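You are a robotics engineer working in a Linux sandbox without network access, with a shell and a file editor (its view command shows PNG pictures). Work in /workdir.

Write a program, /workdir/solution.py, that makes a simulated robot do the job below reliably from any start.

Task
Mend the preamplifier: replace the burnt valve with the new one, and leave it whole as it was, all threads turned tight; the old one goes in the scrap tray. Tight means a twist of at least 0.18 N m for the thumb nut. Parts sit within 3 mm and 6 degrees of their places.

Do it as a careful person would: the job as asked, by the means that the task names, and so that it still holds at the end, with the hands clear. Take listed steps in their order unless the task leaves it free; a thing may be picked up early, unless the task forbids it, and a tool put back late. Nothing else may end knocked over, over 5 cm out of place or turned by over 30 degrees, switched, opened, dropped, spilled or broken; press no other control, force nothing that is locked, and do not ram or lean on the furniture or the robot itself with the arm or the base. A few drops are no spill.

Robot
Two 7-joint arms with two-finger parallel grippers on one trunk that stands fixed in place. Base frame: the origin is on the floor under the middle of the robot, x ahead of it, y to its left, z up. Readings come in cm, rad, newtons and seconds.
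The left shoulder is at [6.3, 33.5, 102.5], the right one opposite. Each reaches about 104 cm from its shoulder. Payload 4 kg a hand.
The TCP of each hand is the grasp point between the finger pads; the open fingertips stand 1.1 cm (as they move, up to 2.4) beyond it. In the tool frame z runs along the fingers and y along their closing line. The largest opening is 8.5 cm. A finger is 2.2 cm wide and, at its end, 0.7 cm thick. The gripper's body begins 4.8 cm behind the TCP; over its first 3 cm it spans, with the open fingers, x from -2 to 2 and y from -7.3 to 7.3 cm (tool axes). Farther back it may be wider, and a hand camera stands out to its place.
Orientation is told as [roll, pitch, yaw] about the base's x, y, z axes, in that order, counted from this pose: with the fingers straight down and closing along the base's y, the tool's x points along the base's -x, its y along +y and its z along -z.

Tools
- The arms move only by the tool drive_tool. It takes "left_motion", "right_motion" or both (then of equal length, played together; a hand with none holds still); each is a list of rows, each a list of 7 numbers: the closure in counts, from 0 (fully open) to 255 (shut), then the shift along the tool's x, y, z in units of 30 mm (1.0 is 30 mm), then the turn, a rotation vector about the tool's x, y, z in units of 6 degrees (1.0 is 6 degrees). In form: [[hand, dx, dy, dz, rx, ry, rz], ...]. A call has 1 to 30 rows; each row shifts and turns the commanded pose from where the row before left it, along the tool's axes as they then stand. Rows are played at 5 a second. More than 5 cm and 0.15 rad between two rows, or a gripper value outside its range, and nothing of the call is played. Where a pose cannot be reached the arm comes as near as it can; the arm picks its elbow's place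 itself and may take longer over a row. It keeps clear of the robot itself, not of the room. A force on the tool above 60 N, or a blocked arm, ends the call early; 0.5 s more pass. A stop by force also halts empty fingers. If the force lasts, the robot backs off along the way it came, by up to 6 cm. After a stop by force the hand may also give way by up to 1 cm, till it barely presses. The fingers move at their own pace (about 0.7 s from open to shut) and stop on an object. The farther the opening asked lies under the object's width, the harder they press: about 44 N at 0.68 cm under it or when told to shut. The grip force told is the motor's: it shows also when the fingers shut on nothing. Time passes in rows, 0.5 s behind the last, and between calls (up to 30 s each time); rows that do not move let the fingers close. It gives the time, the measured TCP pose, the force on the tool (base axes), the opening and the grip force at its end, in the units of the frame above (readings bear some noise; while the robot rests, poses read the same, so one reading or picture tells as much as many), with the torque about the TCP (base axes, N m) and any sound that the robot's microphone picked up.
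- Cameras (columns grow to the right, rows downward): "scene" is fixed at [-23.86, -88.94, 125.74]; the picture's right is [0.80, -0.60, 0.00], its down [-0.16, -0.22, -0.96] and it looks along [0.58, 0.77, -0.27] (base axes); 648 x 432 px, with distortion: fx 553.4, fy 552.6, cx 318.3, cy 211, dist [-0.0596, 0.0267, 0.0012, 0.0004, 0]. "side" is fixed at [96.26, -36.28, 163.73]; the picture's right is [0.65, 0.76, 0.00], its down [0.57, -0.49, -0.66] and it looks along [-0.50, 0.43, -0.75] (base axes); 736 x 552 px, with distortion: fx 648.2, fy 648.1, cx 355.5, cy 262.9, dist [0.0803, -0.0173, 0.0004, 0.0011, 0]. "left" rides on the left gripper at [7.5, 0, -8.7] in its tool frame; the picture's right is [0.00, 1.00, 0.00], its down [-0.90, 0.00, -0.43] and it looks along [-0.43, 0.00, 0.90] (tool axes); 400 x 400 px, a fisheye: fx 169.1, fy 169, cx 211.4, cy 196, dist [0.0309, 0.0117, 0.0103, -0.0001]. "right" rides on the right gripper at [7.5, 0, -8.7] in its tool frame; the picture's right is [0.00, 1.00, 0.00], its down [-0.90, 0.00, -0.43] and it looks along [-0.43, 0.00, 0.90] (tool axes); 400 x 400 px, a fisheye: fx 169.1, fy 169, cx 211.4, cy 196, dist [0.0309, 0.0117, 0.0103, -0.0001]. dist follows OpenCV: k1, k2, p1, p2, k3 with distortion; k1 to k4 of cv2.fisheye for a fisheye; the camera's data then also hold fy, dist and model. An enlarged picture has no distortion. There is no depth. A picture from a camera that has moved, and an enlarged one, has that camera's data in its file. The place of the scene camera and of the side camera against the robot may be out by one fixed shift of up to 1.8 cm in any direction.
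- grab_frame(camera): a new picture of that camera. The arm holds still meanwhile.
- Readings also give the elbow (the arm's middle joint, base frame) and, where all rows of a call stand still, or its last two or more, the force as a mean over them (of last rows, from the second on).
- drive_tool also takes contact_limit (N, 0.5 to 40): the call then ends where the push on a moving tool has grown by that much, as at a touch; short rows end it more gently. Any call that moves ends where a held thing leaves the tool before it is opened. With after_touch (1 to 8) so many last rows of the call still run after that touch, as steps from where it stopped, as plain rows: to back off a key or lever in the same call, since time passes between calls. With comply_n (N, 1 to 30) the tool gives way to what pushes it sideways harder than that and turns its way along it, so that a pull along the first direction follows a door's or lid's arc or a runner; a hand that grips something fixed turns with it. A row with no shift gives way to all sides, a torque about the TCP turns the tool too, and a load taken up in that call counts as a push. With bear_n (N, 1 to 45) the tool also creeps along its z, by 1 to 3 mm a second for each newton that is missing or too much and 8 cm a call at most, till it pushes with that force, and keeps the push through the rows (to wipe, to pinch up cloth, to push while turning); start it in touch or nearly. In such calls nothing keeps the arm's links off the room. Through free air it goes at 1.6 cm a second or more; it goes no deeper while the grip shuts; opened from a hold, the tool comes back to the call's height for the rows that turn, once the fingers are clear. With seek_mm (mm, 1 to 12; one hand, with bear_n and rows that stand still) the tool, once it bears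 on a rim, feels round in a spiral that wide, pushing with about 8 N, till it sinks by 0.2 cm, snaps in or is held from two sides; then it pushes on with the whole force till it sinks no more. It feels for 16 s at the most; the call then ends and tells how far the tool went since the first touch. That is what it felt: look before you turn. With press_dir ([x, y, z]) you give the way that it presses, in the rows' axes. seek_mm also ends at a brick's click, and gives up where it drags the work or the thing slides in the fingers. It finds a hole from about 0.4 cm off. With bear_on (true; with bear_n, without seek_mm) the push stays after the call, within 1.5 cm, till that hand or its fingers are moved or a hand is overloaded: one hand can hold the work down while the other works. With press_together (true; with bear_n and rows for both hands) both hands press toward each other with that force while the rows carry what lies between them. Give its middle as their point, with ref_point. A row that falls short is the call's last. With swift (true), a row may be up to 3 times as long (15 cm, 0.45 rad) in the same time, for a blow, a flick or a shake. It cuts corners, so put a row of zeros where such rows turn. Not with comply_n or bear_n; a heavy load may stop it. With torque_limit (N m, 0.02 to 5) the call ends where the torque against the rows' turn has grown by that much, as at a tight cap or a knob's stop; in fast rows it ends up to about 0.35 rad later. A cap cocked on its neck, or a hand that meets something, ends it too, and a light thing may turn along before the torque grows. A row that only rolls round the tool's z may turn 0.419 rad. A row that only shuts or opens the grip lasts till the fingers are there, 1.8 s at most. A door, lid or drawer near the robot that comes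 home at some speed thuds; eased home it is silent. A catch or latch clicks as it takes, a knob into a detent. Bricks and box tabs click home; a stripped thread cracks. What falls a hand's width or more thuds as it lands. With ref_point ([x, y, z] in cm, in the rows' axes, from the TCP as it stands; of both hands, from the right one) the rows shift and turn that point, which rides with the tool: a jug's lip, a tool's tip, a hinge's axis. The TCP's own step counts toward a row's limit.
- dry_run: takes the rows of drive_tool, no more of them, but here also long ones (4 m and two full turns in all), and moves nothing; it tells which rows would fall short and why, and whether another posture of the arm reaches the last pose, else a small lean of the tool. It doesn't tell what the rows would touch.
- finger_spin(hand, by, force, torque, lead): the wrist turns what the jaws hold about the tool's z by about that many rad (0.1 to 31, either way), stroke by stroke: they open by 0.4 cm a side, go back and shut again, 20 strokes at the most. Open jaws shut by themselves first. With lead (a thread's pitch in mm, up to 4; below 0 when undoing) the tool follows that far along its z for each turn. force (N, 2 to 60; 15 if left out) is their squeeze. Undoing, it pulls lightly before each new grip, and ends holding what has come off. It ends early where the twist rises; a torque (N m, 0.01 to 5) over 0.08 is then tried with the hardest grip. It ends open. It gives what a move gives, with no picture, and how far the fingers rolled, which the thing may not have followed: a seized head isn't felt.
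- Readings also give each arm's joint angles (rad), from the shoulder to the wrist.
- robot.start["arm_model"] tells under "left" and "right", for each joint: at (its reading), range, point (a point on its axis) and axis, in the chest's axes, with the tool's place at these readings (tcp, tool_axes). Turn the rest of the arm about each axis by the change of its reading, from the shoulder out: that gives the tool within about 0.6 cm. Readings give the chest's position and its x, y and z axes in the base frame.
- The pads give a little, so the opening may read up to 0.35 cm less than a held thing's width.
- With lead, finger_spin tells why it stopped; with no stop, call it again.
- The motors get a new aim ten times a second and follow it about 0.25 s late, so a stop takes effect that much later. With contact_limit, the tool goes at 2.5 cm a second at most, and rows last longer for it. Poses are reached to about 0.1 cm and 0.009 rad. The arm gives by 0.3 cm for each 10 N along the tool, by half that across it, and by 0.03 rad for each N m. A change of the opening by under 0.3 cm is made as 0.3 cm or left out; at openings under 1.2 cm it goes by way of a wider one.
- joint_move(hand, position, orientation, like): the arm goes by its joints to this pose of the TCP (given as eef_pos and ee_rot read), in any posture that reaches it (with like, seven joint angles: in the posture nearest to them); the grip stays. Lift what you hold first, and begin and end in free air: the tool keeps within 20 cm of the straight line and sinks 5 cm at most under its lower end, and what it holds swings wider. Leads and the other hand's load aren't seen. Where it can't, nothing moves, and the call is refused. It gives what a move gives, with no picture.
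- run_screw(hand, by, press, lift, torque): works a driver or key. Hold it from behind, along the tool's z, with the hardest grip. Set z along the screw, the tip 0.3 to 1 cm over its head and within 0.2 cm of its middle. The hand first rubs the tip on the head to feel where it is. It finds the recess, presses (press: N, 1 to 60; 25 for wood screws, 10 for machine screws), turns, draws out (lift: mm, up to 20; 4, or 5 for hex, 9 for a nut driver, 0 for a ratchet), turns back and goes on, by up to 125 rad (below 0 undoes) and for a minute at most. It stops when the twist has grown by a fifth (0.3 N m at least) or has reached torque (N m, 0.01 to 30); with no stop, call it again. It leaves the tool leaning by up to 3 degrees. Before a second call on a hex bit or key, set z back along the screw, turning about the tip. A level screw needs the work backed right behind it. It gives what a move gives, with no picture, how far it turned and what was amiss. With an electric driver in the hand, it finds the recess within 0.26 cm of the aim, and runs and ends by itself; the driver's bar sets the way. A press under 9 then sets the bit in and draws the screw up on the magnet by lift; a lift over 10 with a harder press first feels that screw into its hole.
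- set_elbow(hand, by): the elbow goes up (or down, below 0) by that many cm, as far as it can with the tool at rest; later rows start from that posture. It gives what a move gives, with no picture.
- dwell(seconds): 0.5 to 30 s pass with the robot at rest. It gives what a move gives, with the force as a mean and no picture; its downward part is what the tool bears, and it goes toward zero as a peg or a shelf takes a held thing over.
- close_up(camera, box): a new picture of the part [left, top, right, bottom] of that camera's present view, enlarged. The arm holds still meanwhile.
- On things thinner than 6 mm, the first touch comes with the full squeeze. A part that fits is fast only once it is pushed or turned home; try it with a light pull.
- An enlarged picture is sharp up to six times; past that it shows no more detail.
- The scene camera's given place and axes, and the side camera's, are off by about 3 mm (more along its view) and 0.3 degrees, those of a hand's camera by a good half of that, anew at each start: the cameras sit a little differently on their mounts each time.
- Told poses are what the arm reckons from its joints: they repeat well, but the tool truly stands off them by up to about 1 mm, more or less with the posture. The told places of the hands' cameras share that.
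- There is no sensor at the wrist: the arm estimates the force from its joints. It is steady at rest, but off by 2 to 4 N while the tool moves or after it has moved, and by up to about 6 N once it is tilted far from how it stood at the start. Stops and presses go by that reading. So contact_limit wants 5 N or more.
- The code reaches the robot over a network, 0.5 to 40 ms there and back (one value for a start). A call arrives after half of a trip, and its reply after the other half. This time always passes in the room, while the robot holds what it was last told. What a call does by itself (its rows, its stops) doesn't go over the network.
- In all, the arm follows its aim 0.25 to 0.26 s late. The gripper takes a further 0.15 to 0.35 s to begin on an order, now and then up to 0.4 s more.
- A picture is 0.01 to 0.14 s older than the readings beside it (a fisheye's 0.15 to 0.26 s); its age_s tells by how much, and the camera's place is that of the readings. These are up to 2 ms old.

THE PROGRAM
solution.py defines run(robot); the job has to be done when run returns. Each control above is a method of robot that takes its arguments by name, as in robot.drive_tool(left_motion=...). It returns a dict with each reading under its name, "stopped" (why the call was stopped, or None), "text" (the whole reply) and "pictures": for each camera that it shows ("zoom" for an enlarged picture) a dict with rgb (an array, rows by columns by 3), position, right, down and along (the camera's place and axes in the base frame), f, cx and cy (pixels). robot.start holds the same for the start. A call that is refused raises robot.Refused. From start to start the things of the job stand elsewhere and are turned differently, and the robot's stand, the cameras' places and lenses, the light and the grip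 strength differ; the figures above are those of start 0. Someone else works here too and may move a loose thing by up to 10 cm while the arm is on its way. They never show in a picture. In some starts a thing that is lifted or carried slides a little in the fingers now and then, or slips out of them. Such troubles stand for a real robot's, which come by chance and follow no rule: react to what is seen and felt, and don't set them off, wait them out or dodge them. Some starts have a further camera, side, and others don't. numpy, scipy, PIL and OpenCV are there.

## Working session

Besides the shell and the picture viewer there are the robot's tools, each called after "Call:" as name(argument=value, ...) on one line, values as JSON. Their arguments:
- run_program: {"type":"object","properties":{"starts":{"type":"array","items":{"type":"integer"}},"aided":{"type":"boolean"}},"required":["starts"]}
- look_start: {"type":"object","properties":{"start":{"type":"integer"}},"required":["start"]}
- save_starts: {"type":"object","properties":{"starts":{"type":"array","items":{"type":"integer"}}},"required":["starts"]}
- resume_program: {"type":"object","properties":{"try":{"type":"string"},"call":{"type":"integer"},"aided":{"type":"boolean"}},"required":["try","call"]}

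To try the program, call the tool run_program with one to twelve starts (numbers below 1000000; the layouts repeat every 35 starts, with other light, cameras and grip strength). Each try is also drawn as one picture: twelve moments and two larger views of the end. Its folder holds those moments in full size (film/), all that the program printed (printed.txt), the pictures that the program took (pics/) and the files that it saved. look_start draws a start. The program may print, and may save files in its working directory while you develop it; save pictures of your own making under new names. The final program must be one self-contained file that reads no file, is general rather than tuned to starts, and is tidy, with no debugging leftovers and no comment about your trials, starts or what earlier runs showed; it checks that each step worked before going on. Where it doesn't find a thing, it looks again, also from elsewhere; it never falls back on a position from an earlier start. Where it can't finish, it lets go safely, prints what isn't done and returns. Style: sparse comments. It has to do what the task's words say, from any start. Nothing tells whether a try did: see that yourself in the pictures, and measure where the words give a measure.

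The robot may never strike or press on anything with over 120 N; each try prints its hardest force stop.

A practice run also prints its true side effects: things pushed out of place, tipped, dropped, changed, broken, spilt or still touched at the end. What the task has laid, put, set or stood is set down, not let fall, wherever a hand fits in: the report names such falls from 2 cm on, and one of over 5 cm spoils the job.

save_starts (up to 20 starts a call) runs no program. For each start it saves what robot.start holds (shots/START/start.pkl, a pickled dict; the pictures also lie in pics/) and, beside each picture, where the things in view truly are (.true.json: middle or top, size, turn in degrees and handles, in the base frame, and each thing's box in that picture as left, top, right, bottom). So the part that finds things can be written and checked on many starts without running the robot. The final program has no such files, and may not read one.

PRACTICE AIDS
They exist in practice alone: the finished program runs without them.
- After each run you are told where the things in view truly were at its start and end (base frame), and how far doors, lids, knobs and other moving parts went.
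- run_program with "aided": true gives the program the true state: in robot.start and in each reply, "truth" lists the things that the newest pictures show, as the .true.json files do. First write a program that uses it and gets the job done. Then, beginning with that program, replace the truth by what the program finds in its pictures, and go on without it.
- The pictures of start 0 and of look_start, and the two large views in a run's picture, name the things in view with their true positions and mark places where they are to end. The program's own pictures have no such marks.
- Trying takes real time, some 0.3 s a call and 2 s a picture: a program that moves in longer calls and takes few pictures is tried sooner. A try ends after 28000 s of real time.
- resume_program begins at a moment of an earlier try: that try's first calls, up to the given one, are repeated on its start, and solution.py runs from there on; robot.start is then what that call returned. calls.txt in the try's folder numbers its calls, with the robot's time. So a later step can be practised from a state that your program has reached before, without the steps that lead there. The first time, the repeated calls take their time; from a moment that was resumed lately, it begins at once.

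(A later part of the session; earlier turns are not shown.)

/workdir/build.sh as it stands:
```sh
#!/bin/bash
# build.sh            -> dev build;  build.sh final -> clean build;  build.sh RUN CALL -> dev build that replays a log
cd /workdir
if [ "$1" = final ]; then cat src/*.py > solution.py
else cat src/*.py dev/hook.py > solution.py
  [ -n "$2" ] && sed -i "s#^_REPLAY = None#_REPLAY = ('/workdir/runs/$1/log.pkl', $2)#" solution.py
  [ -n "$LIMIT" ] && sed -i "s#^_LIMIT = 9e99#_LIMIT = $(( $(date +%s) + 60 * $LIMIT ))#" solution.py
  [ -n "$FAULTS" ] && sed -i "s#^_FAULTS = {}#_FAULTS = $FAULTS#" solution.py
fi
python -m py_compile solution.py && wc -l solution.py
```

Call:
run_program(starts=[829,830,831,832,833,834,835,836,837,838,839,840])

```text
start 829: the program ran to its end; ended at 1588 s after 756 calls; force stops 0; side effects: none; picture: runs/054_start829/film.png
truly, at the start (base frame, cm): preamplifier chassis middle [56.2, 12.6, 84.1], turned -93.0 degrees; valve cage middle [54.3, 12.7, 85.4], turned -93.0 degrees; valve middle [54.5, 17.2, 85.0], turned -93.0 degrees; valve middle [54.3, 12.7, 85.0], turned -93.0 degrees; valve middle [59.8, -5.1, 80.9], turned -93.0 degrees; thumb nut middle [54.7, 20.9, 90.6], turned -93.0 degrees; thumb nut middle [53.9, 4.5, 90.6], turned -93.0 degrees; burnt valve middle [54.1, 8.2, 85.0], turned -93.0 degrees; scrap tray top [51.3, -14.4, 77.3], turned -93.0 degrees; scrap tray middle [51.3, -14.4, 78.4], turned -93.0 degrees; disc writer write button middle [73.0, -13.7, 80.2], slid to -0.0 (shut 0.0, open 0.2)
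truly, at the end (base frame, cm): preamplifier chassis middle [56.2, 12.6, 84.1], turned -93.0 degrees; valve cage middle [54.3, 12.7, 85.4], turned -93.0 degrees; valve middle [54.5, 17.2, 85.0], turned -93.0 degrees; valve middle [54.3, 12.7, 85.0], turned -93.0 degrees; valve middle [54.1, 8.2, 85.0], turned -93.0 degrees; thumb nut middle [54.7, 20.9, 90.6], turned -68.0 degrees; thumb nut middle [53.9, 4.5, 90.6], turned 173.0 degrees; burnt valve middle [50.4, -14.4, 78.8], turned -171.0 degrees; scrap tray top [51.3, -14.4, 77.3], turned -93.0 degrees; cassette deck power switch middle [75.9, 31.0, 83.5], turned to 0.0 degrees (shut 0.0, open 50.0); drum sampler erase button middle [73.5, -42.5, 80.7], slid to -0.0 (shut 0.0, open 0.2); cable tester test button middle [74.2, 49.5, 80.7], slid to -0.0 (shut 0.0, open 0.2); drum sampler play button middle [76.5, -42.5, 80.7], slid to -0.0 (shut 0.0, open 0.2); cassette deck rewind button middle [74.5, 23.5, 82.6], slid to -0.0 (shut 0.0, open 0.2); sampler hat pad middle [75.0, -50.6, 80.8], slid to -0.0 (shut 0.0, open 0.2); disc writer verify button middle [73.0, -25.3, 80.2], slid to -0.0 (shut 0.0, open 0.2)
truly, parts that move: disc writer write button slides from 0 (shut) to 2 (open) mm: -0 at the start, -0 to -0 on the way, -0 at the end; cassette deck power switch turns from 0 (shut) to 50 (open) degrees: 0 at the start, 0 to 0 on the way, 0 at the end; cable tester test button slides from 0 (shut) to 2 (open) mm: -0 at the start, -0 to -0 on the way, -0 at the end; cassette deck rewind button slides from 0 (shut) to 2 (open) mm: -0 at the start, -0 to -0 on the way, -0 at the end; drum sampler erase button slides from 0 (shut) to 2 (open) mm: -0 at the start, -0 to -0 on the way, -0 at the end; drum sampler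 play button slides from 0 (shut) to 2 (open) mm: -0 at the start, -0 to -0 on the way, -0 at the end; sampler hat pad slides from 0 (shut) to 2 (open) mm: -0 at the start, -0 to -0 on the way, -0 at the end; cassette deck stop button slides from 0 (shut) to 2 (open) mm: -0 at the start, -0 to -0 on the way, -0 at the end
Done: find the amplifier.
Done: take off the left nut.
Done: take off the right nut.
Done: take off the cage.
Done: take off the clamp bar.
Done: find the burnt valve.
Done: put the burnt valve in the tray.
Done: plug in the new valve.
Done: put back the clamp bar.
Done: put back the cage.
Done: screw on the left nut.
Done: screw on the right nut.

start 830: the program ran to its end; ended at 1525 s after 703 calls; force stops 0; side effects: none; picture: runs/054_start830/film.png
truly, at the start (base frame, cm): preamplifier chassis middle [41.2, 53.6, 84.1], turned -44.0 degrees; valve cage middle [39.9, 52.2, 85.4], turned -44.0 degrees; valve middle [36.6, 55.3, 85.0], turned -44.0 degrees; valve middle [39.9, 52.2, 85.0], turned -44.0 degrees; valve middle [56.9, 44.7, 80.9], turned -44.0 degrees; thumb nut middle [33.9, 57.9, 90.6], turned -44.0 degrees; thumb nut middle [45.8, 46.5, 90.6], turned -44.0 degrees; burnt valve middle [43.1, 49.1, 85.0], turned -44.0 degrees; scrap tray top [58.3, 32.2, 77.3], turned -44.0 degrees; preamplifier service board middle [41.2, 53.6, 77.1], turned -44.0 degrees; cassette deck stop button middle [55.1, 64.4, 82.6], slid to -0.0 (shut 0.0, open 0.2); cassette deck forward button middle [52.3, 67.2, 82.6], slid to -0.0 (shut 0.0, open 0.2); cassette deck dub button middle [58.0, 61.5, 82.6], slid to -0.0 (shut 0.0, open 0.2); cassette deck play button middle [49.5, 70.0, 82.6], slid to -0.0 (shut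 0.0, open 0.2); cassette deck rewind button middle [46.6, 72.9, 82.6], slid to -0.0 (shut 0.0, open 0.2); cassette deck input knob middle [64.0, 57.7, 83.1], turned to 162.0 degrees (shut 0.0, open 270.0)
truly, at the end (base frame, cm): preamplifier chassis middle [41.2, 53.5, 84.1], turned -44.0 degrees; valve cage middle [39.9, 52.1, 85.4], turned -44.0 degrees; valve middle [36.6, 55.3, 85.0], turned -44.0 degrees; valve middle [39.8, 52.2, 85.0], turned -44.0 degrees; valve middle [43.1, 49.1, 85.0], turned -44.0 degrees; thumb nut middle [33.9, 57.9, 90.6], turned -125.0 degrees; thumb nut middle [45.8, 46.5, 90.6], turned 127.0 degrees; burnt valve middle [58.6, 32.1, 78.8], turned 149.0 degrees; scrap tray top [58.3, 32.2, 77.3], turned -44.0 degrees; scrap tray middle [58.3, 32.2, 78.4], turned -44.0 degrees; cassette deck input knob middle [64.0, 57.7, 83.1], turned to 162.0 degrees (shut 0.0, open 270.0); cassette deck dub button middle [58.0, 61.5, 82.6], slid to -0.0 (shut 0.0, open 0.2); cassette deck stop button middle [55.1, 64.4, 82.6], slid to -0.0 (shut 0.0, open 0.2); disc writer write button middle [71.9, 45.5, 80.2], slid to -0.0 (shut 0.0, open 0.2); preamplifier service board middle [41.2, 53.6, 77.1], turned -44.0 degrees; cassette deck forward button middle [52.3, 67.2, 82.6], slid to -0.0 (shut 0.0, open 0.2)
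truly, parts that move: cassette deck stop button slides from 0 (shut) to 2 (open) mm: -0 at the start, -0 to -0 on the way, -0 at the end; cassette deck forward button slides from 0 (shut) to 2 (open) mm: -0 at the start, -0 to -0 on the way, -0 at the end; cassette deck dub button slides from 0 (shut) to 2 (open) mm: -0 at the start, -0 to -0 on the way, -0 at the end; cassette deck play button slides from 0 (shut) to 2 (open) mm: -0 at the start, -0 to -0 on the way, -0 at the end; cassette deck rewind button slides from 0 (shut) to 2 (open) mm: -0 at the start, -0 to -0 on the way, -0 at the end; cassette deck input knob turns from 0 (shut) to 270 (open) degrees: 162 at the start, 162 to 162 on the way, 162 at the end; disc writer write button slides from 0 (shut) to 2 (open) mm: -0 at the start, -0 to -0 on the way, -0 at the end; cassette deck power switch turns from 0 (shut) to 50 (open) degrees: 0 at the start, 0 to 0 on the way, 0 at the end
Done: find the amplifier.
Done: take off the left nut.
Done: take off the right nut.
Done: take off the cage.
Done: take off the clamp bar.
Done: find the burnt valve.
Done: put the burnt valve in the tray.
Done: plug in the new valve.
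Done: put back the clamp bar.
Done: put back the cage.
Done: screw on the left nut.
Done: screw on the right nut.

start 831: the program ran to its end; ended at 1735 s after 757 calls; force stops 0; side effects: none; picture: runs/054_start831/film.png
truly, at the start (base frame, cm): preamplifier chassis middle [62.3, -1.8, 84.1], turned -90.0 degrees; valve cage middle [60.4, -1.8, 85.4], turned -90.0 degrees; valve middle [60.4, 2.7, 85.0], turned -90.0 degrees; valve middle [60.4, -1.8, 85.0], turned -90.0 degrees; valve middle [66.7, -19.3, 80.9], turned -90.0 degrees; thumb nut middle [60.4, 6.4, 90.6], turned -90.0 degrees; thumb nut middle [60.4, -10.0, 90.6], turned -90.0 degrees; burnt valve middle [60.4, -6.3, 85.0], turned -90.0 degrees; scrap tray top [58.7, -29.0, 77.3], turned -90.0 degrees; preamplifier service board middle [62.3, -1.8, 77.1], turned -90.0 degrees; cassette deck forward button middle [79.5, 10.5, 82.6], slid to -0.0 (shut 0.0, open 0.2); cassette deck play button middle [79.5, 14.5, 82.6], slid to -0.0 (shut 0.0, open 0.2); cassette deck stop button middle [79.5, 6.5, 82.6], slid to -0.0 (shut 0.0, open 0.2); cassette deck rewind button middle [79.5, 18.5, 82.6], slid to -0.0 (shut 0.0, open 0.2)
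truly, at the end (base frame, cm): preamplifier chassis middle [62.2, -1.8, 84.1], turned -90.0 degrees; valve cage middle [60.4, -1.8, 85.4], turned -90.0 degrees; valve middle [60.4, 2.7, 85.0], turned -90.0 degrees; valve middle [60.3, -1.8, 85.0], turned -90.0 degrees; valve middle [60.3, -6.3, 85.0], turned -90.0 degrees; thumb nut middle [60.4, 6.4, 90.6], turned 159.0 degrees; thumb nut middle [60.3, -10.0, 90.6], turned -64.0 degrees; burnt valve middle [58.6, -29.3, 78.8], turned 79.0 degrees; scrap tray top [58.7, -29.0, 77.3], turned -90.0 degrees; scrap tray middle [58.7, -29.0, 78.4], turned -90.0 degrees; preamplifier leaflet middle [62.2, 69.3, 89.3], turned -88.0 degrees
truly, parts that move: cassette deck forward button slides from 0 (shut) to 2 (open) mm: -0 at the start, -0 to -0 on the way, -0 at the end; cassette deck play button slides from 0 (shut) to 2 (open) mm: -0 at the start, -0 to -0 on the way, -0 at the end; cassette deck stop button slides from 0 (shut) to 2 (open) mm: -0 at the start, -0 to -0 on the way, -0 at the end; cassette deck rewind button slides from 0 (shut) to 2 (open) mm: -0 at the start, -0 to -0 on the way, -0 at the end; cassette deck input knob turns from 0 (shut) to 270 (open) degrees: 162 at the start, 162 to 162 on the way, 162 at the end; cassette deck dub button slides from 0 (shut) to 2 (open) mm: -0 at the start, -0 to -0 on the way, -0 at the end; disc writer write button slides from 0 (shut) to 2 (open) mm: -0 at the start, -0 to -0 on the way, -0 at the end; battery drawer slides from 0 (shut) to 336 (open) mm: 0 at the start, 0 to 0 on the way, 0 at the end
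Done: find the amplifier.
Done: take off the left nut.
Done: take off the right nut.
Done: take off the cage.
Done: take off the clamp bar.
Done: find the burnt valve.
Done: put the burnt valve in the tray.
Done: plug in the new valve.
Done: put back the clamp bar.
Done: put back the cage.
Done: screw on the left nut.
Done: screw on the right nut.

start 832: the program ran to its end; ended at 1706 s after 749 calls; force stops 0; side effects: none; picture: runs/054_start832/film.png
truly, at the start (base frame, cm): preamplifier chassis middle [54.5, 45.9, 84.1], turned -45.0 degrees; valve cage middle [53.2, 44.5, 85.4], turned -45.0 degrees; valve middle [50.0, 47.7, 85.0], turned -45.0 degrees; valve middle [53.2, 44.5, 85.0], turned -45.0 degrees; valve middle [70.1, 36.7, 80.9], turned -45.0 degrees; thumb nut middle [47.4, 50.3, 90.6], turned -45.0 degrees; thumb nut middle [59.0, 38.7, 90.6], turned -45.0 degrees; burnt valve middle [56.3, 41.4, 85.0], turned -45.0 degrees; scrap tray top [71.3, 24.2, 77.3], turned -45.0 degrees; preamplifier service board middle [54.5, 45.9, 77.1], turned -45.0 degrees
truly, at the end (base frame, cm): preamplifier chassis middle [54.5, 45.9, 84.1], turned -45.0 degrees; valve cage middle [53.3, 44.5, 85.4], turned -45.0 degrees; valve middle [50.0, 47.7, 85.0], turned -45.0 degrees; valve middle [53.2, 44.5, 85.0], turned -45.0 degrees; valve middle [56.3, 41.4, 85.0], turned -45.0 degrees; thumb nut middle [47.4, 50.3, 90.6], turned -69.0 degrees; thumb nut middle [58.9, 38.7, 90.6], turned 130.0 degrees; burnt valve middle [71.3, 24.2, 78.8], turned 107.0 degrees; scrap tray top [71.2, 24.2, 77.3], turned -45.0 degrees; preamplifier service board middle [54.5, 45.9, 77.1], turned -45.0 degrees; cassette deck input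 knob middle [67.5, 61.2, 83.1], turned to 162.0 degrees (shut 0.0, open 270.0); cassette deck dub button middle [61.5, 65.1, 82.6], slid to -0.0 (shut 0.0, open 0.2); cassette deck stop button middle [58.7, 67.9, 82.6], slid to -0.0 (shut 0.0, open 0.2); disc writer write button middle [75.4, 49.0, 80.2], slid to -0.0 (shut 0.0, open 0.2)
truly, parts that move: cassette deck input knob turns from 0 (shut) to 270 (open) degrees: 162 at the start, 162 to 162 on the way, 162 at the end; cassette deck dub button slides from 0 (shut) to 2 (open) mm: -0 at the start, -0 to -0 on the way, -0 at the end; cassette deck stop button slides from 0 (shut) to 2 (open) mm: -0 at the start, -0 to -0 on the way, -0 at the end; disc writer write button slides from 0 (shut) to 2 (open) mm: -0 at the start, -0 to -0 on the way, -0 at the end; cassette deck forward button slides from 0 (shut) to 2 (open) mm: -0 at the start, -0 to -0 on the way, -0 at the end; cassette deck play button slides from 0 (shut) to 2 (open) mm: -0 at the start, -0 to -0 on the way, -0 at the end; cassette deck rewind button slides from 0 (shut) to 2 (open) mm: -0 at the start, -0 to -0 on the way, -0 at the end; cassette deck power switch turns from 0 (shut) to 50 (open) degrees: 0 at the start, 0 to 0 on the way, 0 at the end
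Done: find the amplifier.
Done: take off the left nut.
Done: take off the right nut.
Done: take off the cage.
Done: take off the clamp bar.
Done: find the burnt valve.
Done: put the burnt valve in the tray.
Done: plug in the new valve.
Done: put back the clamp bar.
Done: put back the cage.
Done: screw on the left nut.
Done: screw on the right nut.

start 833: the program ran to its end; ended at 1653 s after 753 calls; force stops 0; side effects: none; picture: runs/054_start833/film.png
truly, at the start (base frame, cm): preamplifier chassis middle [56.5, 5.7, 84.1], turned -89.0 degrees; valve cage middle [54.6, 5.6, 85.4], turned -89.0 degrees; valve middle [54.5, 10.1, 85.0], turned -89.0 degrees; valve middle [54.6, 5.6, 85.0], turned -89.0 degrees; valve middle [61.4, -11.7, 80.9], turned -89.0 degrees; thumb nut middle [54.4, 13.8, 90.6], turned -89.0 degrees; thumb nut middle [54.8, -2.6, 90.6], turned -89.0 degrees; burnt valve middle [54.7, 1.1, 85.0], turned -89.0 degrees; scrap tray top [53.7, -21.6, 77.3], turned -89.0 degrees; scrap tray middle [53.7, -21.6, 78.4], turned -89.0 degrees; disc writer write button middle [73.0, -18.7, 80.2], slid to -0.0 (shut 0.0, open 0.2)
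truly, at the end (base frame, cm): preamplifier chassis middle [56.5, 5.7, 84.1], turned -89.0 degrees; valve cage middle [54.6, 5.6, 85.4], turned -89.0 degrees; valve middle [54.5, 10.1, 85.0], turned -89.0 degrees; valve middle [54.6, 5.6, 85.0], turned -89.0 degrees; valve middle [54.7, 1.1, 85.0], turned -88.0 degrees; thumb nut middle [54.4, 13.8, 90.6], turned 108.0 degrees; thumb nut middle [54.8, -2.6, 90.6], turned 145.0 degrees; burnt valve middle [53.3, -21.7, 78.8], turned -173.0 degrees; scrap tray top [53.7, -21.6, 77.3], turned -89.0 degrees; preamplifier leaflet middle [57.8, 65.2, 89.3], turned -85.0 degrees; scrap tray middle [53.7, -21.6, 78.4], turned -89.0 degrees; cable tester test button middle [74.2, 44.5, 80.7], slid to -0.0 (shut 0.0, open 0.2); drum sampler erase button middle [73.5, -47.5, 80.7], slid to -0.0 (shut 0.0, open 0.2); cassette deck power switch middle [75.9, 26.0, 83.5], turned to 0.0 degrees (shut 0.0, open 50.0); disc writer verify button middle [73.0, -30.3, 80.2], slid to -0.0 (shut 0.0, open 0.2); drum sampler play button middle [76.5, -47.5, 80.7], slid to -0.0 (shut 0.0, open 0.2)
truly, parts that move: disc writer write button slides from 0 (shut) to 2 (open) mm: -0 at the start, -0 to -0 on the way, -0 at the end; cable tester test button slides from 0 (shut) to 2 (open) mm: -0 at the start, -0 to -0 on the way, -0 at the end; cassette deck power switch turns from 0 (shut) to 50 (open) degrees: 0 at the start, 0 to 0 on the way, 0 at the end; drum sampler erase button slides from 0 (shut) to 2 (open) mm: -0 at the start, -0 to -0 on the way, -0 at the end; disc writer verify button slides from 0 (shut) to 2 (open) mm: -0 at the start, -0 to -0 on the way, -0 at the end; drum sampler play button slides from 0 (shut) to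 2 (open) mm: -0 at the start, -0 to -0 on the way, -0 at the end; cassette deck stop button slides from 0 (shut) to 2 (open) mm: -0 at the start, -0 to -0 on the way, -0 at the end; cassette deck dub button slides from 0 (shut) to 2 (open) mm: -0 at the start, -0 to -0 on the way, -0 at the end
Done: find the amplifier.
Done: take off the left nut.
Done: take off the right nut.
Done: take off the cage.
Done: take off the clamp bar.
Done: find the burnt valve.
Done: put the burnt valve in the tray.
Done: plug in the new valve.
Done: put back the clamp bar.
Done: put back the cage.
Done: screw on the left nut.
Done: screw on the right nut.

start 834: the program ran to its end; ended at 1736 s after 766 calls; force stops 0; side effects: none; picture: runs/054_start834/film.png
truly, at the start (base frame, cm): preamplifier chassis middle [66.2, -0.9, 84.1], turned -88.0 degrees; valve cage middle [64.3, -1.0, 85.4], turned -88.0 degrees; valve middle [64.1, 3.5, 85.0], turned -88.0 degrees; valve middle [64.3, -1.0, 85.0], turned -88.0 degrees; valve middle [71.3, -18.3, 80.9], turned -88.0 degrees; thumb nut middle [64.0, 7.2, 90.6], turned -88.0 degrees; thumb nut middle [64.5, -9.2, 90.6], turned -88.0 degrees; burnt valve middle [64.4, -5.5, 85.0], turned -88.0 degrees; scrap tray top [63.6, -28.2, 77.3], turned -88.0 degrees; scrap tray middle [63.6, -28.2, 78.4], turned -88.0 degrees
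truly, at the end (base frame, cm): preamplifier chassis middle [66.1, -0.9, 84.1], turned -88.0 degrees; valve cage middle [64.2, -1.0, 85.4], turned -88.0 degrees; valve middle [64.1, 3.5, 85.0], turned -88.0 degrees; valve middle [64.2, -1.0, 85.0], turned -88.0 degrees; valve middle [64.4, -5.5, 85.0], turned -88.0 degrees; thumb nut middle [64.0, 7.2, 90.6], turned 173.0 degrees; thumb nut middle [64.5, -9.2, 90.6], turned -97.0 degrees; burnt valve middle [63.5, -28.4, 78.8], turned 89.0 degrees; scrap tray top [63.6, -28.2, 77.3], turned -88.0 degrees; preamplifier leaflet middle [66.2, 58.5, 89.3], turned -93.0 degrees; scrap tray middle [63.6, -28.2, 78.4], turned -88.0 degrees
truly, parts that move: cassette deck dub button slides from 0 (shut) to 2 (open) mm: -0 at the start, -0 to -0 on the way, -0 at the end; cassette deck stop button slides from 0 (shut) to 2 (open) mm: -0 at the start, -0 to -0 on the way, -0 at the end; cassette deck forward button slides from 0 (shut) to 2 (open) mm: -0 at the start, -0 to -0 on the way, -0 at the end; cassette deck play button slides from 0 (shut) to 2 (open) mm: -0 at the start, -0 to -0 on the way, -0 at the end; cassette deck input knob turns from 0 (shut) to 270 (open) degrees: 162 at the start, 162 to 162 on the way, 162 at the end; cassette deck rewind button slides from 0 (shut) to 2 (open) mm: -0 at the start, -0 to -0 on the way, -0 at the end; cassette deck power switch turns from 0 (shut) to 50 (open) degrees: 0 at the start, 0 to 0 on the way, 0 at the end; cable tester test button slides from 0 (shut) to 2 (open) mm: -0 at the start, -0 to -0 on the way, -0 at the end
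Done: find the amplifier.
Done: take off the left nut.
Done: take off the right nut.
Done: take off the cage.
Done: take off the clamp bar.
Done: find the burnt valve.
Done: put the burnt valve in the tray.
Done: plug in the new valve.
Done: put back the clamp bar.
Done: put back the cage.
Done: screw on the left nut.
Done: screw on the right nut.

start 835: the program ran to its end; ended at 1622 s after 745 calls; force stops 0; side effects: none; picture: runs/054_start835/film.png
truly, at the start (base frame, cm): preamplifier chassis middle [61.3, 4.2, 84.1], turned -92.0 degrees; valve cage middle [59.4, 4.3, 85.4], turned -92.0 degrees; valve middle [59.6, 8.8, 85.0], turned -92.0 degrees; valve middle [59.4, 4.3, 85.0], turned -92.0 degrees; valve middle [65.0, -13.5, 80.9], turned -92.0 degrees; thumb nut middle [59.8, 12.5, 90.6], turned -92.0 degrees; thumb nut middle [59.0, -3.9, 90.6], turned -92.0 degrees; burnt valve middle [59.2, -0.2, 85.0], turned -92.0 degrees; scrap tray top [56.6, -22.8, 77.3], turned -92.0 degrees
truly, at the end (base frame, cm): preamplifier chassis middle [61.3, 4.2, 84.1], turned -92.0 degrees; valve cage middle [59.4, 4.4, 85.4], turned -92.0 degrees; valve middle [59.6, 8.8, 85.0], turned -92.0 degrees; valve middle [59.4, 4.3, 85.0], turned -92.0 degrees; valve middle [59.2, -0.2, 85.0], turned -92.0 degrees; thumb nut middle [59.8, 12.5, 90.6], turned -152.0 degrees; thumb nut middle [59.1, -3.9, 90.6], turned -157.0 degrees; burnt valve middle [56.5, -22.7, 78.8], turned 145.0 degrees; scrap tray top [56.6, -22.8, 77.3], turned -92.0 degrees; scrap tray middle [56.6, -22.8, 78.4], turned -92.0 degrees; preamplifier leaflet middle [61.7, 67.0, 89.3], turned -97.0 degrees
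truly, parts that move: cassette deck stop button slides from 0 (shut) to 2 (open) mm: -0 at the start, -0 to -0 on the way, -0 at the end; cassette deck forward button slides from 0 (shut) to 2 (open) mm: -0 at the start, -0 to -0 on the way, -0 at the end; cassette deck dub button slides from 0 (shut) to 2 (open) mm: -0 at the start, -0 to -0 on the way, -0 at the end; cassette deck play button slides from 0 (shut) to 2 (open) mm: -0 at the start, -0 to -0 on the way, -0 at the end; cassette deck rewind button slides from 0 (shut) to 2 (open) mm: -0 at the start, -0 to -0 on the way, -0 at the end; cassette deck input knob turns from 0 (shut) to 270 (open) degrees: 162 at the start, 162 to 162 on the way, 162 at the end; disc writer write button slides from 0 (shut) to 2 (open) mm: -0 at the start, -0 to -0 on the way, -0 at the end; cassette deck power switch turns from 0 (shut) to 50 (open) degrees: 0 at the start, 0 to 0 on the way, 0 at the end
Done: find the amplifier.
Done: take off the left nut.
Done: take off the right nut.
Done: take off the cage.
Done: take off the clamp bar.
Done: find the burnt valve.
Done: put the burnt valve in the tray.
Done: plug in the new valve.
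Done: put back the clamp bar.
Done: put back the cage.
Done: screw on the left nut.
Done: screw on the right nut.

start 836: the program ran to its end; ended at 1688 s after 784 calls; force stops 0; side effects: none; picture: runs/054_start836/film.png
truly, at the start (base frame, cm): preamplifier chassis middle [60.7, 1.5, 84.1], turned -91.0 degrees; valve cage middle [58.8, 1.5, 85.4], turned -91.0 degrees; valve middle [58.8, 6.0, 85.0], turned -91.0 degrees; valve middle [58.8, 1.5, 85.0], turned -91.0 degrees; valve middle [65.0, -16.0, 80.9], turned -91.0 degrees; thumb nut middle [58.9, 9.7, 90.6], turned -91.0 degrees; thumb nut middle [58.7, -6.7, 90.6], turned -91.0 degrees; burnt valve middle [58.7, -3.0, 85.0], turned -91.0 degrees; scrap tray top [56.9, -25.6, 77.3], turned -91.0 degrees; preamplifier service board middle [60.7, 1.5, 77.1], turned -91.0 degrees
truly, at the end (base frame, cm): preamplifier chassis middle [60.7, 1.5, 84.1], turned -91.0 degrees; clamp bar middle [58.8, 1.6, 89.0], turned -90.0 degrees; valve cage middle [58.9, 1.5, 85.4], turned -91.0 degrees; valve middle [58.8, 6.0, 85.0], turned -91.0 degrees; valve middle [58.8, 1.5, 85.0], turned -91.0 degrees; valve middle [58.7, -3.0, 85.0], turned -91.0 degrees; thumb nut middle [58.9, 9.7, 90.6], turned -162.0 degrees; thumb nut middle [58.7, -6.7, 90.6], turned -6.0 degrees; burnt valve middle [56.9, -26.1, 78.8], turned 80.0 degrees; scrap tray top [56.9, -25.6, 77.3], turned -91.0 degrees; scrap tray middle [56.9, -25.6, 78.4], turned -91.0 degrees; preamplifier leaflet middle [62.7, 63.6, 89.3], turned -94.0 degrees
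truly, parts that move: cassette deck forward button slides from 0 (shut) to 2 (open) mm: -0 at the start, -0 to -0 on the way, -0 at the end; cassette deck play button slides from 0 (shut) to 2 (open) mm: -0 at the start, -0 to -0 on the way, -0 at the end; cassette deck stop button slides from 0 (shut) to 2 (open) mm: -0 at the start, -0 to -0 on the way, -0 at the end; cassette deck rewind button slides from 0 (shut) to 2 (open) mm: -0 at the start, -0 to -0 on the way, -0 at the end; cassette deck dub button slides from 0 (shut) to 2 (open) mm: -0 at the start, -0 to -0 on the way, -0 at the end; cassette deck power switch turns from 0 (shut) to 50 (open) degrees: 0 at the start, 0 to 0 on the way, 0 at the end; cassette deck input knob turns from 0 (shut) to 270 (open) degrees: 162 at the start, 162 to 162 on the way, 162 at the end; cable tester test button slides from 0 (shut) to 2 (open) mm: -0 at the start, -0 to -0 on the way, -0 at the end
Done: find the amplifier.
Done: take off the left nut.
Done: take off the right nut.
Done: take off the cage.
Done: take off the clamp bar.
Done: find the burnt valve.
Done: put the burnt valve in the tray.
Done: plug in the new valve.
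Done: put back the clamp bar.
Done: put back the cage.
Done: screw on the left nut.
Done: screw on the right nut.

start 837: the program ran to its end; ended at 1570 s after 725 calls; force stops 0; side effects: none; picture: runs/054_start837/film.png
truly, at the start (base frame, cm): preamplifier chassis middle [42.2, 11.0, 84.1], turned -90.0 degrees; valve cage middle [40.3, 11.0, 85.4], turned -90.0 degrees; valve middle [40.4, 15.5, 85.0], turned -90.0 degrees; valve middle [40.3, 11.0, 85.0], turned -90.0 degrees; valve middle [46.6, -6.6, 80.9], turned -90.0 degrees; thumb nut middle [40.4, 19.2, 90.6], turned -90.0 degrees; thumb nut middle [40.3, 2.8, 90.6], turned -90.0 degrees; burnt valve middle [40.3, 6.5, 85.0], turned -90.0 degrees; scrap tray top [38.5, -16.2, 77.3], turned -90.0 degrees; cassette deck input knob middle [61.0, 0.5, 83.1], turned to 162.0 degrees (shut 0.0, open 270.0); disc writer write button middle [58.0, -13.7, 80.2], slid to -0.0 (shut 0.0, open 0.2); cassette deck dub button middle [59.5, 7.5, 82.6], slid to -0.0 (shut 0.0, open 0.2); scrap tray middle [38.5, -16.2, 78.4], turned -90.0 degrees; cassette deck rewind button middle [59.5, 23.5, 82.6], slid to -0.0 (shut 0.0, open 0.2); cassette deck play button middle [59.5, 19.5, 82.6], slid to -0.0 (shut 0.0, open 0.2); cassette deck stop button middle [59.5, 11.5, 82.6], slid to -0.0 (shut 0.0, open 0.2)
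truly, at the end (base frame, cm): preamplifier chassis middle [42.2, 11.0, 84.1], turned -90.0 degrees; valve cage middle [40.4, 11.0, 85.4], turned -90.0 degrees; valve middle [40.4, 15.5, 85.0], turned -90.0 degrees; valve middle [40.3, 11.0, 85.0], turned -90.0 degrees; valve middle [40.3, 6.5, 85.0], turned -90.0 degrees; thumb nut middle [40.4, 19.2, 90.6], turned -134.0 degrees; thumb nut middle [40.3, 2.8, 90.6], turned 88.0 degrees; burnt valve middle [39.5, -15.9, 78.8], turned 19.0 degrees; scrap tray top [38.5, -16.2, 77.3], turned -90.0 degrees; cassette deck power switch middle [60.9, 31.0, 83.5], turned to 0.0 degrees (shut 0.0, open 50.0); drum sampler erase button middle [58.5, -42.5, 80.7], slid to -0.0 (shut 0.0, open 0.2); drum sampler play button middle [61.5, -42.5, 80.7], slid to -0.0 (shut 0.0, open 0.2); cable tester test button middle [59.2, 49.5, 80.7], slid to -0.0 (shut 0.0, open 0.2); drum sampler record button middle [64.5, -42.5, 80.7], slid to -0.0 (shut 0.0, open 0.2); sampler hat pad middle [60.0, -50.6, 80.8], slid to -0.0 (shut 0.0, open 0.2); cassette deck rewind button middle [59.5, 23.5, 82.6], slid to -0.0 (shut 0.0, open 0.2)
truly, parts that move: cassette deck input knob turns from 0 (shut) to 270 (open) degrees: 162 at the start, 162 to 162 on the way, 162 at the end; disc writer write button slides from 0 (shut) to 2 (open) mm: -0 at the start, -0 to -0 on the way, -0 at the end; cassette deck dub button slides from 0 (shut) to 2 (open) mm: -0 at the start, -0 to -0 on the way, -0 at the end; cassette deck rewind button slides from 0 (shut) to 2 (open) mm: -0 at the start, -0 to -0 on the way, -0 at the end; cassette deck play button slides from 0 (shut) to 2 (open) mm: -0 at the start, -0 to -0 on the way, -0 at the end; cassette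 deck stop button slides from 0 (shut) to 2 (open) mm: -0 at the start, -0 to -0 on the way, -0 at the end; cassette deck power switch turns from 0 (shut) to 50 (open) degrees: 0 at the start, 0 to 0 on the way, 0 at the end; cable tester test button slides from 0 (shut) to 2 (open) mm: -0 at the start, -0 to -0 on the way, -0 at the end
Done: find the amplifier.
Done: take off the left nut.
Done: take off the right nut.
Done: take off the cage.
Done: take off the clamp bar.
Done: find the burnt valve.
Done: put the burnt valve in the tray.
Done: plug in the new valve.
Done: put back the clamp bar.
Done: put back the cage.
Done: screw on the left nut.
Done: screw on the right nut.

start 838: the program ran to its end; ended at 1758 s after 783 calls; force stops 0; side effects: none; picture: runs/054_start838/film.png
truly, at the start (base frame, cm): preamplifier chassis middle [61.2, -5.0, 84.1], turned -89.0 degrees; valve cage middle [59.3, -5.1, 85.4], turned -89.0 degrees; valve middle [59.3, -0.6, 85.0], turned -89.0 degrees; valve middle [59.3, -5.1, 85.0], turned -89.0 degrees; valve middle [66.1, -22.4, 80.9], turned -89.0 degrees; thumb nut middle [59.2, 3.1, 90.6], turned -89.0 degrees; thumb nut middle [59.5, -13.2, 90.6], turned -89.0 degrees; burnt valve middle [59.4, -9.5, 85.0], turned -89.0 degrees; scrap tray top [58.2, -32.3, 77.3], turned -89.0 degrees; scrap tray middle [58.2, -32.3, 78.4], turned -89.0 degrees; preamplifier service board middle [61.2, -5.0, 77.1], turned -89.0 degrees; disc writer write button middle [78.0, -28.7, 80.2], slid to -0.0 (shut 0.0, open 0.2)
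truly, at the end (base frame, cm): preamplifier chassis middle [61.3, -5.0, 84.1], turned -89.0 degrees; valve cage middle [59.4, -5.1, 85.4], turned -89.0 degrees; valve middle [59.3, -0.6, 85.0], turned -89.0 degrees; valve middle [59.4, -5.1, 85.0], turned -89.0 degrees; valve middle [59.4, -9.6, 85.0], turned -89.0 degrees; thumb nut middle [59.2, 3.1, 90.6], turned -168.0 degrees; thumb nut middle [59.5, -13.3, 90.6], turned -122.0 degrees; burnt valve middle [58.4, -33.4, 78.8], turned 129.0 degrees; scrap tray top [58.2, -32.3, 77.3], turned -89.0 degrees; preamplifier leaflet middle [60.8, 58.1, 89.3], turned -90.0 degrees; scrap tray middle [58.2, -32.3, 78.4], turned -89.0 degrees; disc writer verify button middle [78.0, -40.3, 80.2], slid to -0.0 (shut 0.0, open 0.2)
truly, parts that move: disc writer write button slides from 0 (shut) to 2 (open) mm: -0 at the start, -0 to -0 on the way, -0 at the end; disc writer verify button slides from 0 (shut) to 2 (open) mm: -0 at the start, -0 to -0 on the way, -0 at the end; cassette deck dub button slides from 0 (shut) to 2 (open) mm: -0 at the start, -0 to -0 on the way, -0 at the end; cassette deck stop button slides from 0 (shut) to 2 (open) mm: -0 at the start, -0 to -0 on the way, -0 at the end; cassette deck forward button slides from 0 (shut) to 2 (open) mm: -0 at the start, -0 to -0 on the way, -0 at the end; cassette deck input knob turns from 0 (shut) to 270 (open) degrees: 162 at the start, 162 to 162 on the way, 162 at the end; cassette deck play button slides from 0 (shut) to 2 (open) mm: -0 at the start, -0 to -0 on the way, -0 at the end; cassette deck rewind button slides from 0 (shut) to 2 (open) mm: -0 at the start, -0 to -0 on the way, -0 at the end
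Done: find the amplifier.
Done: take off the left nut.
Done: take off the right nut.
Done: take off the cage.
Done: take off the clamp bar.
Done: find the burnt valve.
Done: put the burnt valve in the tray.
Done: plug in the new valve.
Done: put back the clamp bar.
Done: put back the cage.
Done: screw on the left nut.
Done: screw on the right nut.

start 839: the program ran to its end; ended at 1865 s after 824 calls; force stops 0; side effects: none; picture: runs/054_start839/film.png
truly, at the start (base frame, cm): preamplifier chassis middle [66.6, 3.3, 84.1], turned -87.0 degrees; valve cage middle [64.7, 3.2, 85.4], turned -87.0 degrees; valve middle [64.4, 7.7, 85.0], turned -87.0 degrees; valve middle [64.7, 3.2, 85.0], turned -87.0 degrees; valve middle [72.0, -13.9, 80.9], turned -87.0 degrees; thumb nut middle [64.2, 11.4, 90.6], turned -87.0 degrees; thumb nut middle [65.1, -5.0, 90.6], turned -87.0 degrees; burnt valve middle [64.9, -1.3, 85.0], turned -87.0 degrees; scrap tray top [64.5, -24.0, 77.3], turned -87.0 degrees
truly, at the end (base frame, cm): preamplifier chassis middle [66.5, 3.3, 84.1], turned -87.0 degrees; valve cage middle [64.6, 3.3, 85.4], turned -87.0 degrees; valve middle [64.4, 7.7, 85.0], turned -87.0 degrees; valve middle [64.6, 3.2, 85.0], turned -87.0 degrees; valve middle [64.8, -1.3, 85.0], turned -87.0 degrees; thumb nut middle [64.2, 11.4, 90.6], turned 175.0 degrees; thumb nut middle [65.0, -4.9, 90.6], turned -96.0 degrees; burnt valve middle [64.5, -24.3, 78.8], turned 135.0 degrees; scrap tray top [64.4, -24.0, 77.3], turned -87.0 degrees; scrap tray middle [64.4, -24.0, 78.4], turned -87.0 degrees; preamplifier leaflet middle [65.7, 65.3, 89.3], turned -88.0 degrees
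truly, parts that move: cassette deck play button slides from 0 (shut) to 2 (open) mm: -0 at the start, -0 to -0 on the way, -0 at the end; cassette deck forward button slides from 0 (shut) to 2 (open) mm: -0 at the start, -0 to -0 on the way, -0 at the end; cassette deck rewind button slides from 0 (shut) to 2 (open) mm: -0 at the start, -0 to -0 on the way, -0 at the end; cassette deck stop button slides from 0 (shut) to 2 (open) mm: -0 at the start, -0 to -0 on the way, -0 at the end; cassette deck dub button slides from 0 (shut) to 2 (open) mm: -0 at the start, -0 to -0 on the way, -0 at the end; cassette deck power switch turns from 0 (shut) to 50 (open) degrees: 0 at the start, 0 to 0 on the way, 0 at the end; cassette deck input knob turns from 0 (shut) to 270 (open) degrees: 162 at the start, 162 to 162 on the way, 162 at the end; cable tester test button slides from 0 (shut) to 2 (open) mm: -0 at the start, -0 to -0 on the way, -0 at the end
Done: find the amplifier.
Done: take off the left nut.
Done: take off the right nut.
Done: take off the cage.
Done: take off the clamp bar.
Done: find the burnt valve.
Done: put the burnt valve in the tray.
Done: plug in the new valve.
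Done: put back the clamp bar.
Done: put back the cage.
Done: screw on the left nut.
Done: screw on the right nut.

start 840: the program ran to its end; ended at 1863 s after 811 calls; force stops 0; side effects: none; picture: runs/054_start840/film.png
truly, at the start (base frame, cm): preamplifier chassis middle [56.8, 4.6, 84.1], turned -90.0 degrees; valve cage middle [54.9, 4.6, 85.4], turned -90.0 degrees; valve middle [54.9, 9.1, 85.0], turned -90.0 degrees; valve middle [54.9, 4.6, 85.0], turned -90.0 degrees; valve middle [61.3, -12.9, 80.9], turned -90.0 degrees; thumb nut middle [54.9, 12.8, 90.6], turned -90.0 degrees; thumb nut middle [54.9, -3.6, 90.6], turned -90.0 degrees; burnt valve middle [54.9, 0.1, 85.0], turned -90.0 degrees; scrap tray top [53.3, -22.6, 77.3], turned -90.0 degrees; preamplifier service board middle [56.8, 4.6, 77.1], turned -90.0 degrees; scrap tray middle [53.3, -22.6, 78.4], turned -90.0 degrees; cassette deck rewind button middle [74.5, 13.5, 82.6], slid to -0.0 (shut 0.0, open 0.2); cassette deck power switch middle [75.9, 21.0, 83.5], turned to 0.0 degrees (shut 0.0, open 50.0); cassette deck play button middle [74.5, 9.5, 82.6], slid to -0.0 (shut 0.0, open 0.2); cassette deck forward button middle [74.5, 5.5, 82.6], slid to -0.0 (shut 0.0, open 0.2)
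truly, at the end (base frame, cm): preamplifier chassis middle [56.9, 4.7, 84.1], turned -90.0 degrees; valve cage middle [55.0, 4.7, 85.4], turned -90.0 degrees; valve middle [55.0, 9.2, 85.0], turned -90.0 degrees; valve middle [55.0, 4.7, 85.0], turned -90.0 degrees; valve middle [55.0, 0.2, 85.0], turned -90.0 degrees; thumb nut middle [55.0, 12.9, 90.6], turned -141.0 degrees; thumb nut middle [54.9, -3.5, 90.6], turned -125.0 degrees; burnt valve middle [53.3, -22.5, 78.8], turned 83.0 degrees; scrap tray top [53.3, -22.6, 77.3], turned -90.0 degrees; preamplifier leaflet middle [57.5, 66.1, 89.3], turned -84.0 degrees; scrap tray middle [53.3, -22.6, 78.4], turned -90.0 degrees; disc writer verify button middle [73.0, -35.3, 80.2], slid to -0.0 (shut 0.0, open 0.2); cable tester test button middle [74.2, 39.5, 80.7], slid to -0.0 (shut 0.0, open 0.2); drum sampler erase button middle [73.5, -52.5, 80.7], slid to -0.0 (shut 0.0, open 0.2); disc writer write button middle [73.0, -23.7, 80.2], slid to -0.0 (shut 0.0, open 0.2)
truly, parts that move: cassette deck rewind button slides from 0 (shut) to 2 (open) mm: -0 at the start, -0 to -0 on the way, -0 at the end; cassette deck power switch turns from 0 (shut) to 50 (open) degrees: 0 at the start, 0 to 0 on the way, 0 at the end; cassette deck play button slides from 0 (shut) to 2 (open) mm: -0 at the start, -0 to -0 on the way, -0 at the end; cassette deck forward button slides from 0 (shut) to 2 (open) mm: -0 at the start, -0 to -0 on the way, -0 at the end; cable tester test button slides from 0 (shut) to 2 (open) mm: -0 at the start, -0 to -0 on the way, -0 at the end; drum sampler erase button slides from 0 (shut) to 2 (open) mm: -0 at the start, -0 to -0 on the way, -0 at the end; disc writer write button slides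 from 0 (shut) to 2 (open) mm: -0 at the start, -0 to -0 on the way, -0 at the end; cassette deck stop button slides from 0 (shut) to 2 (open) mm: -0 at the start, -0 to -0 on the way, -0 at the end
Done: find the amplifier.
Done: take off the left nut.
Done: take off the right nut.
Done: take off the cage.
Done: take off the clamp bar.
Done: find the burnt valve.
Done: put the burnt valve in the tray.
Done: plug in the new valve.
Done: put back the clamp bar.
Done: put back the cage.
Done: screw on the left nut.
Done: screw on the right nut.
```

View /workdir/runs/054_start839/film.png

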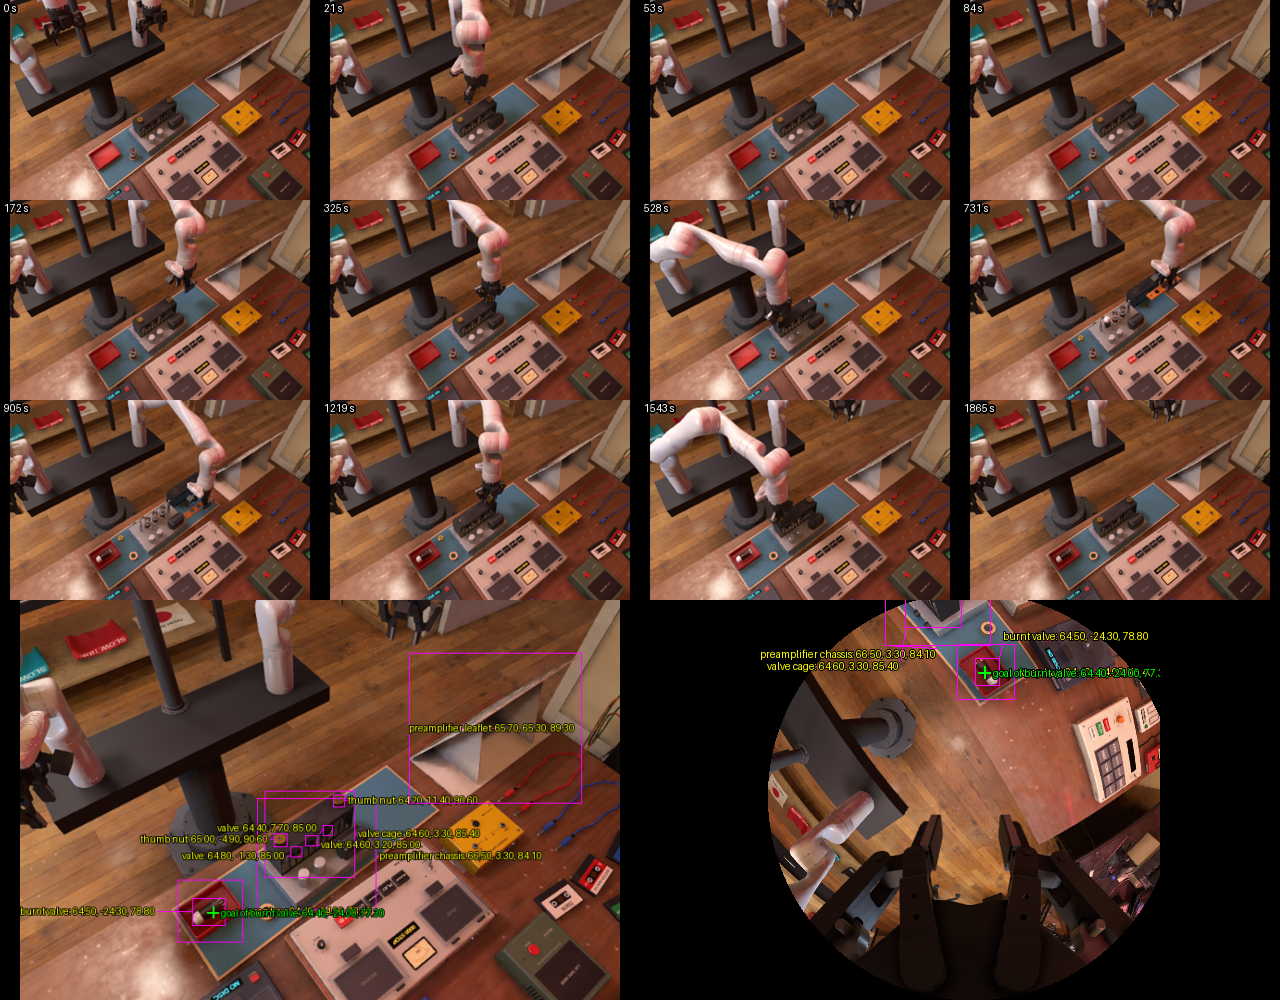

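```bash
cd /workdir && LIMIT=55 FAULTS="{'nut':(0.35,1),'bar':(0.3,1)}" ./build.sh; grep -n "^_FAULTS\|^_LIMIT" solution.py
```

```text
1703 solution.py
1553:_LIMIT = 1798342092
1554:_FAULTS = {'nut':(0.35,1),'bar':(0.3,1)}
```

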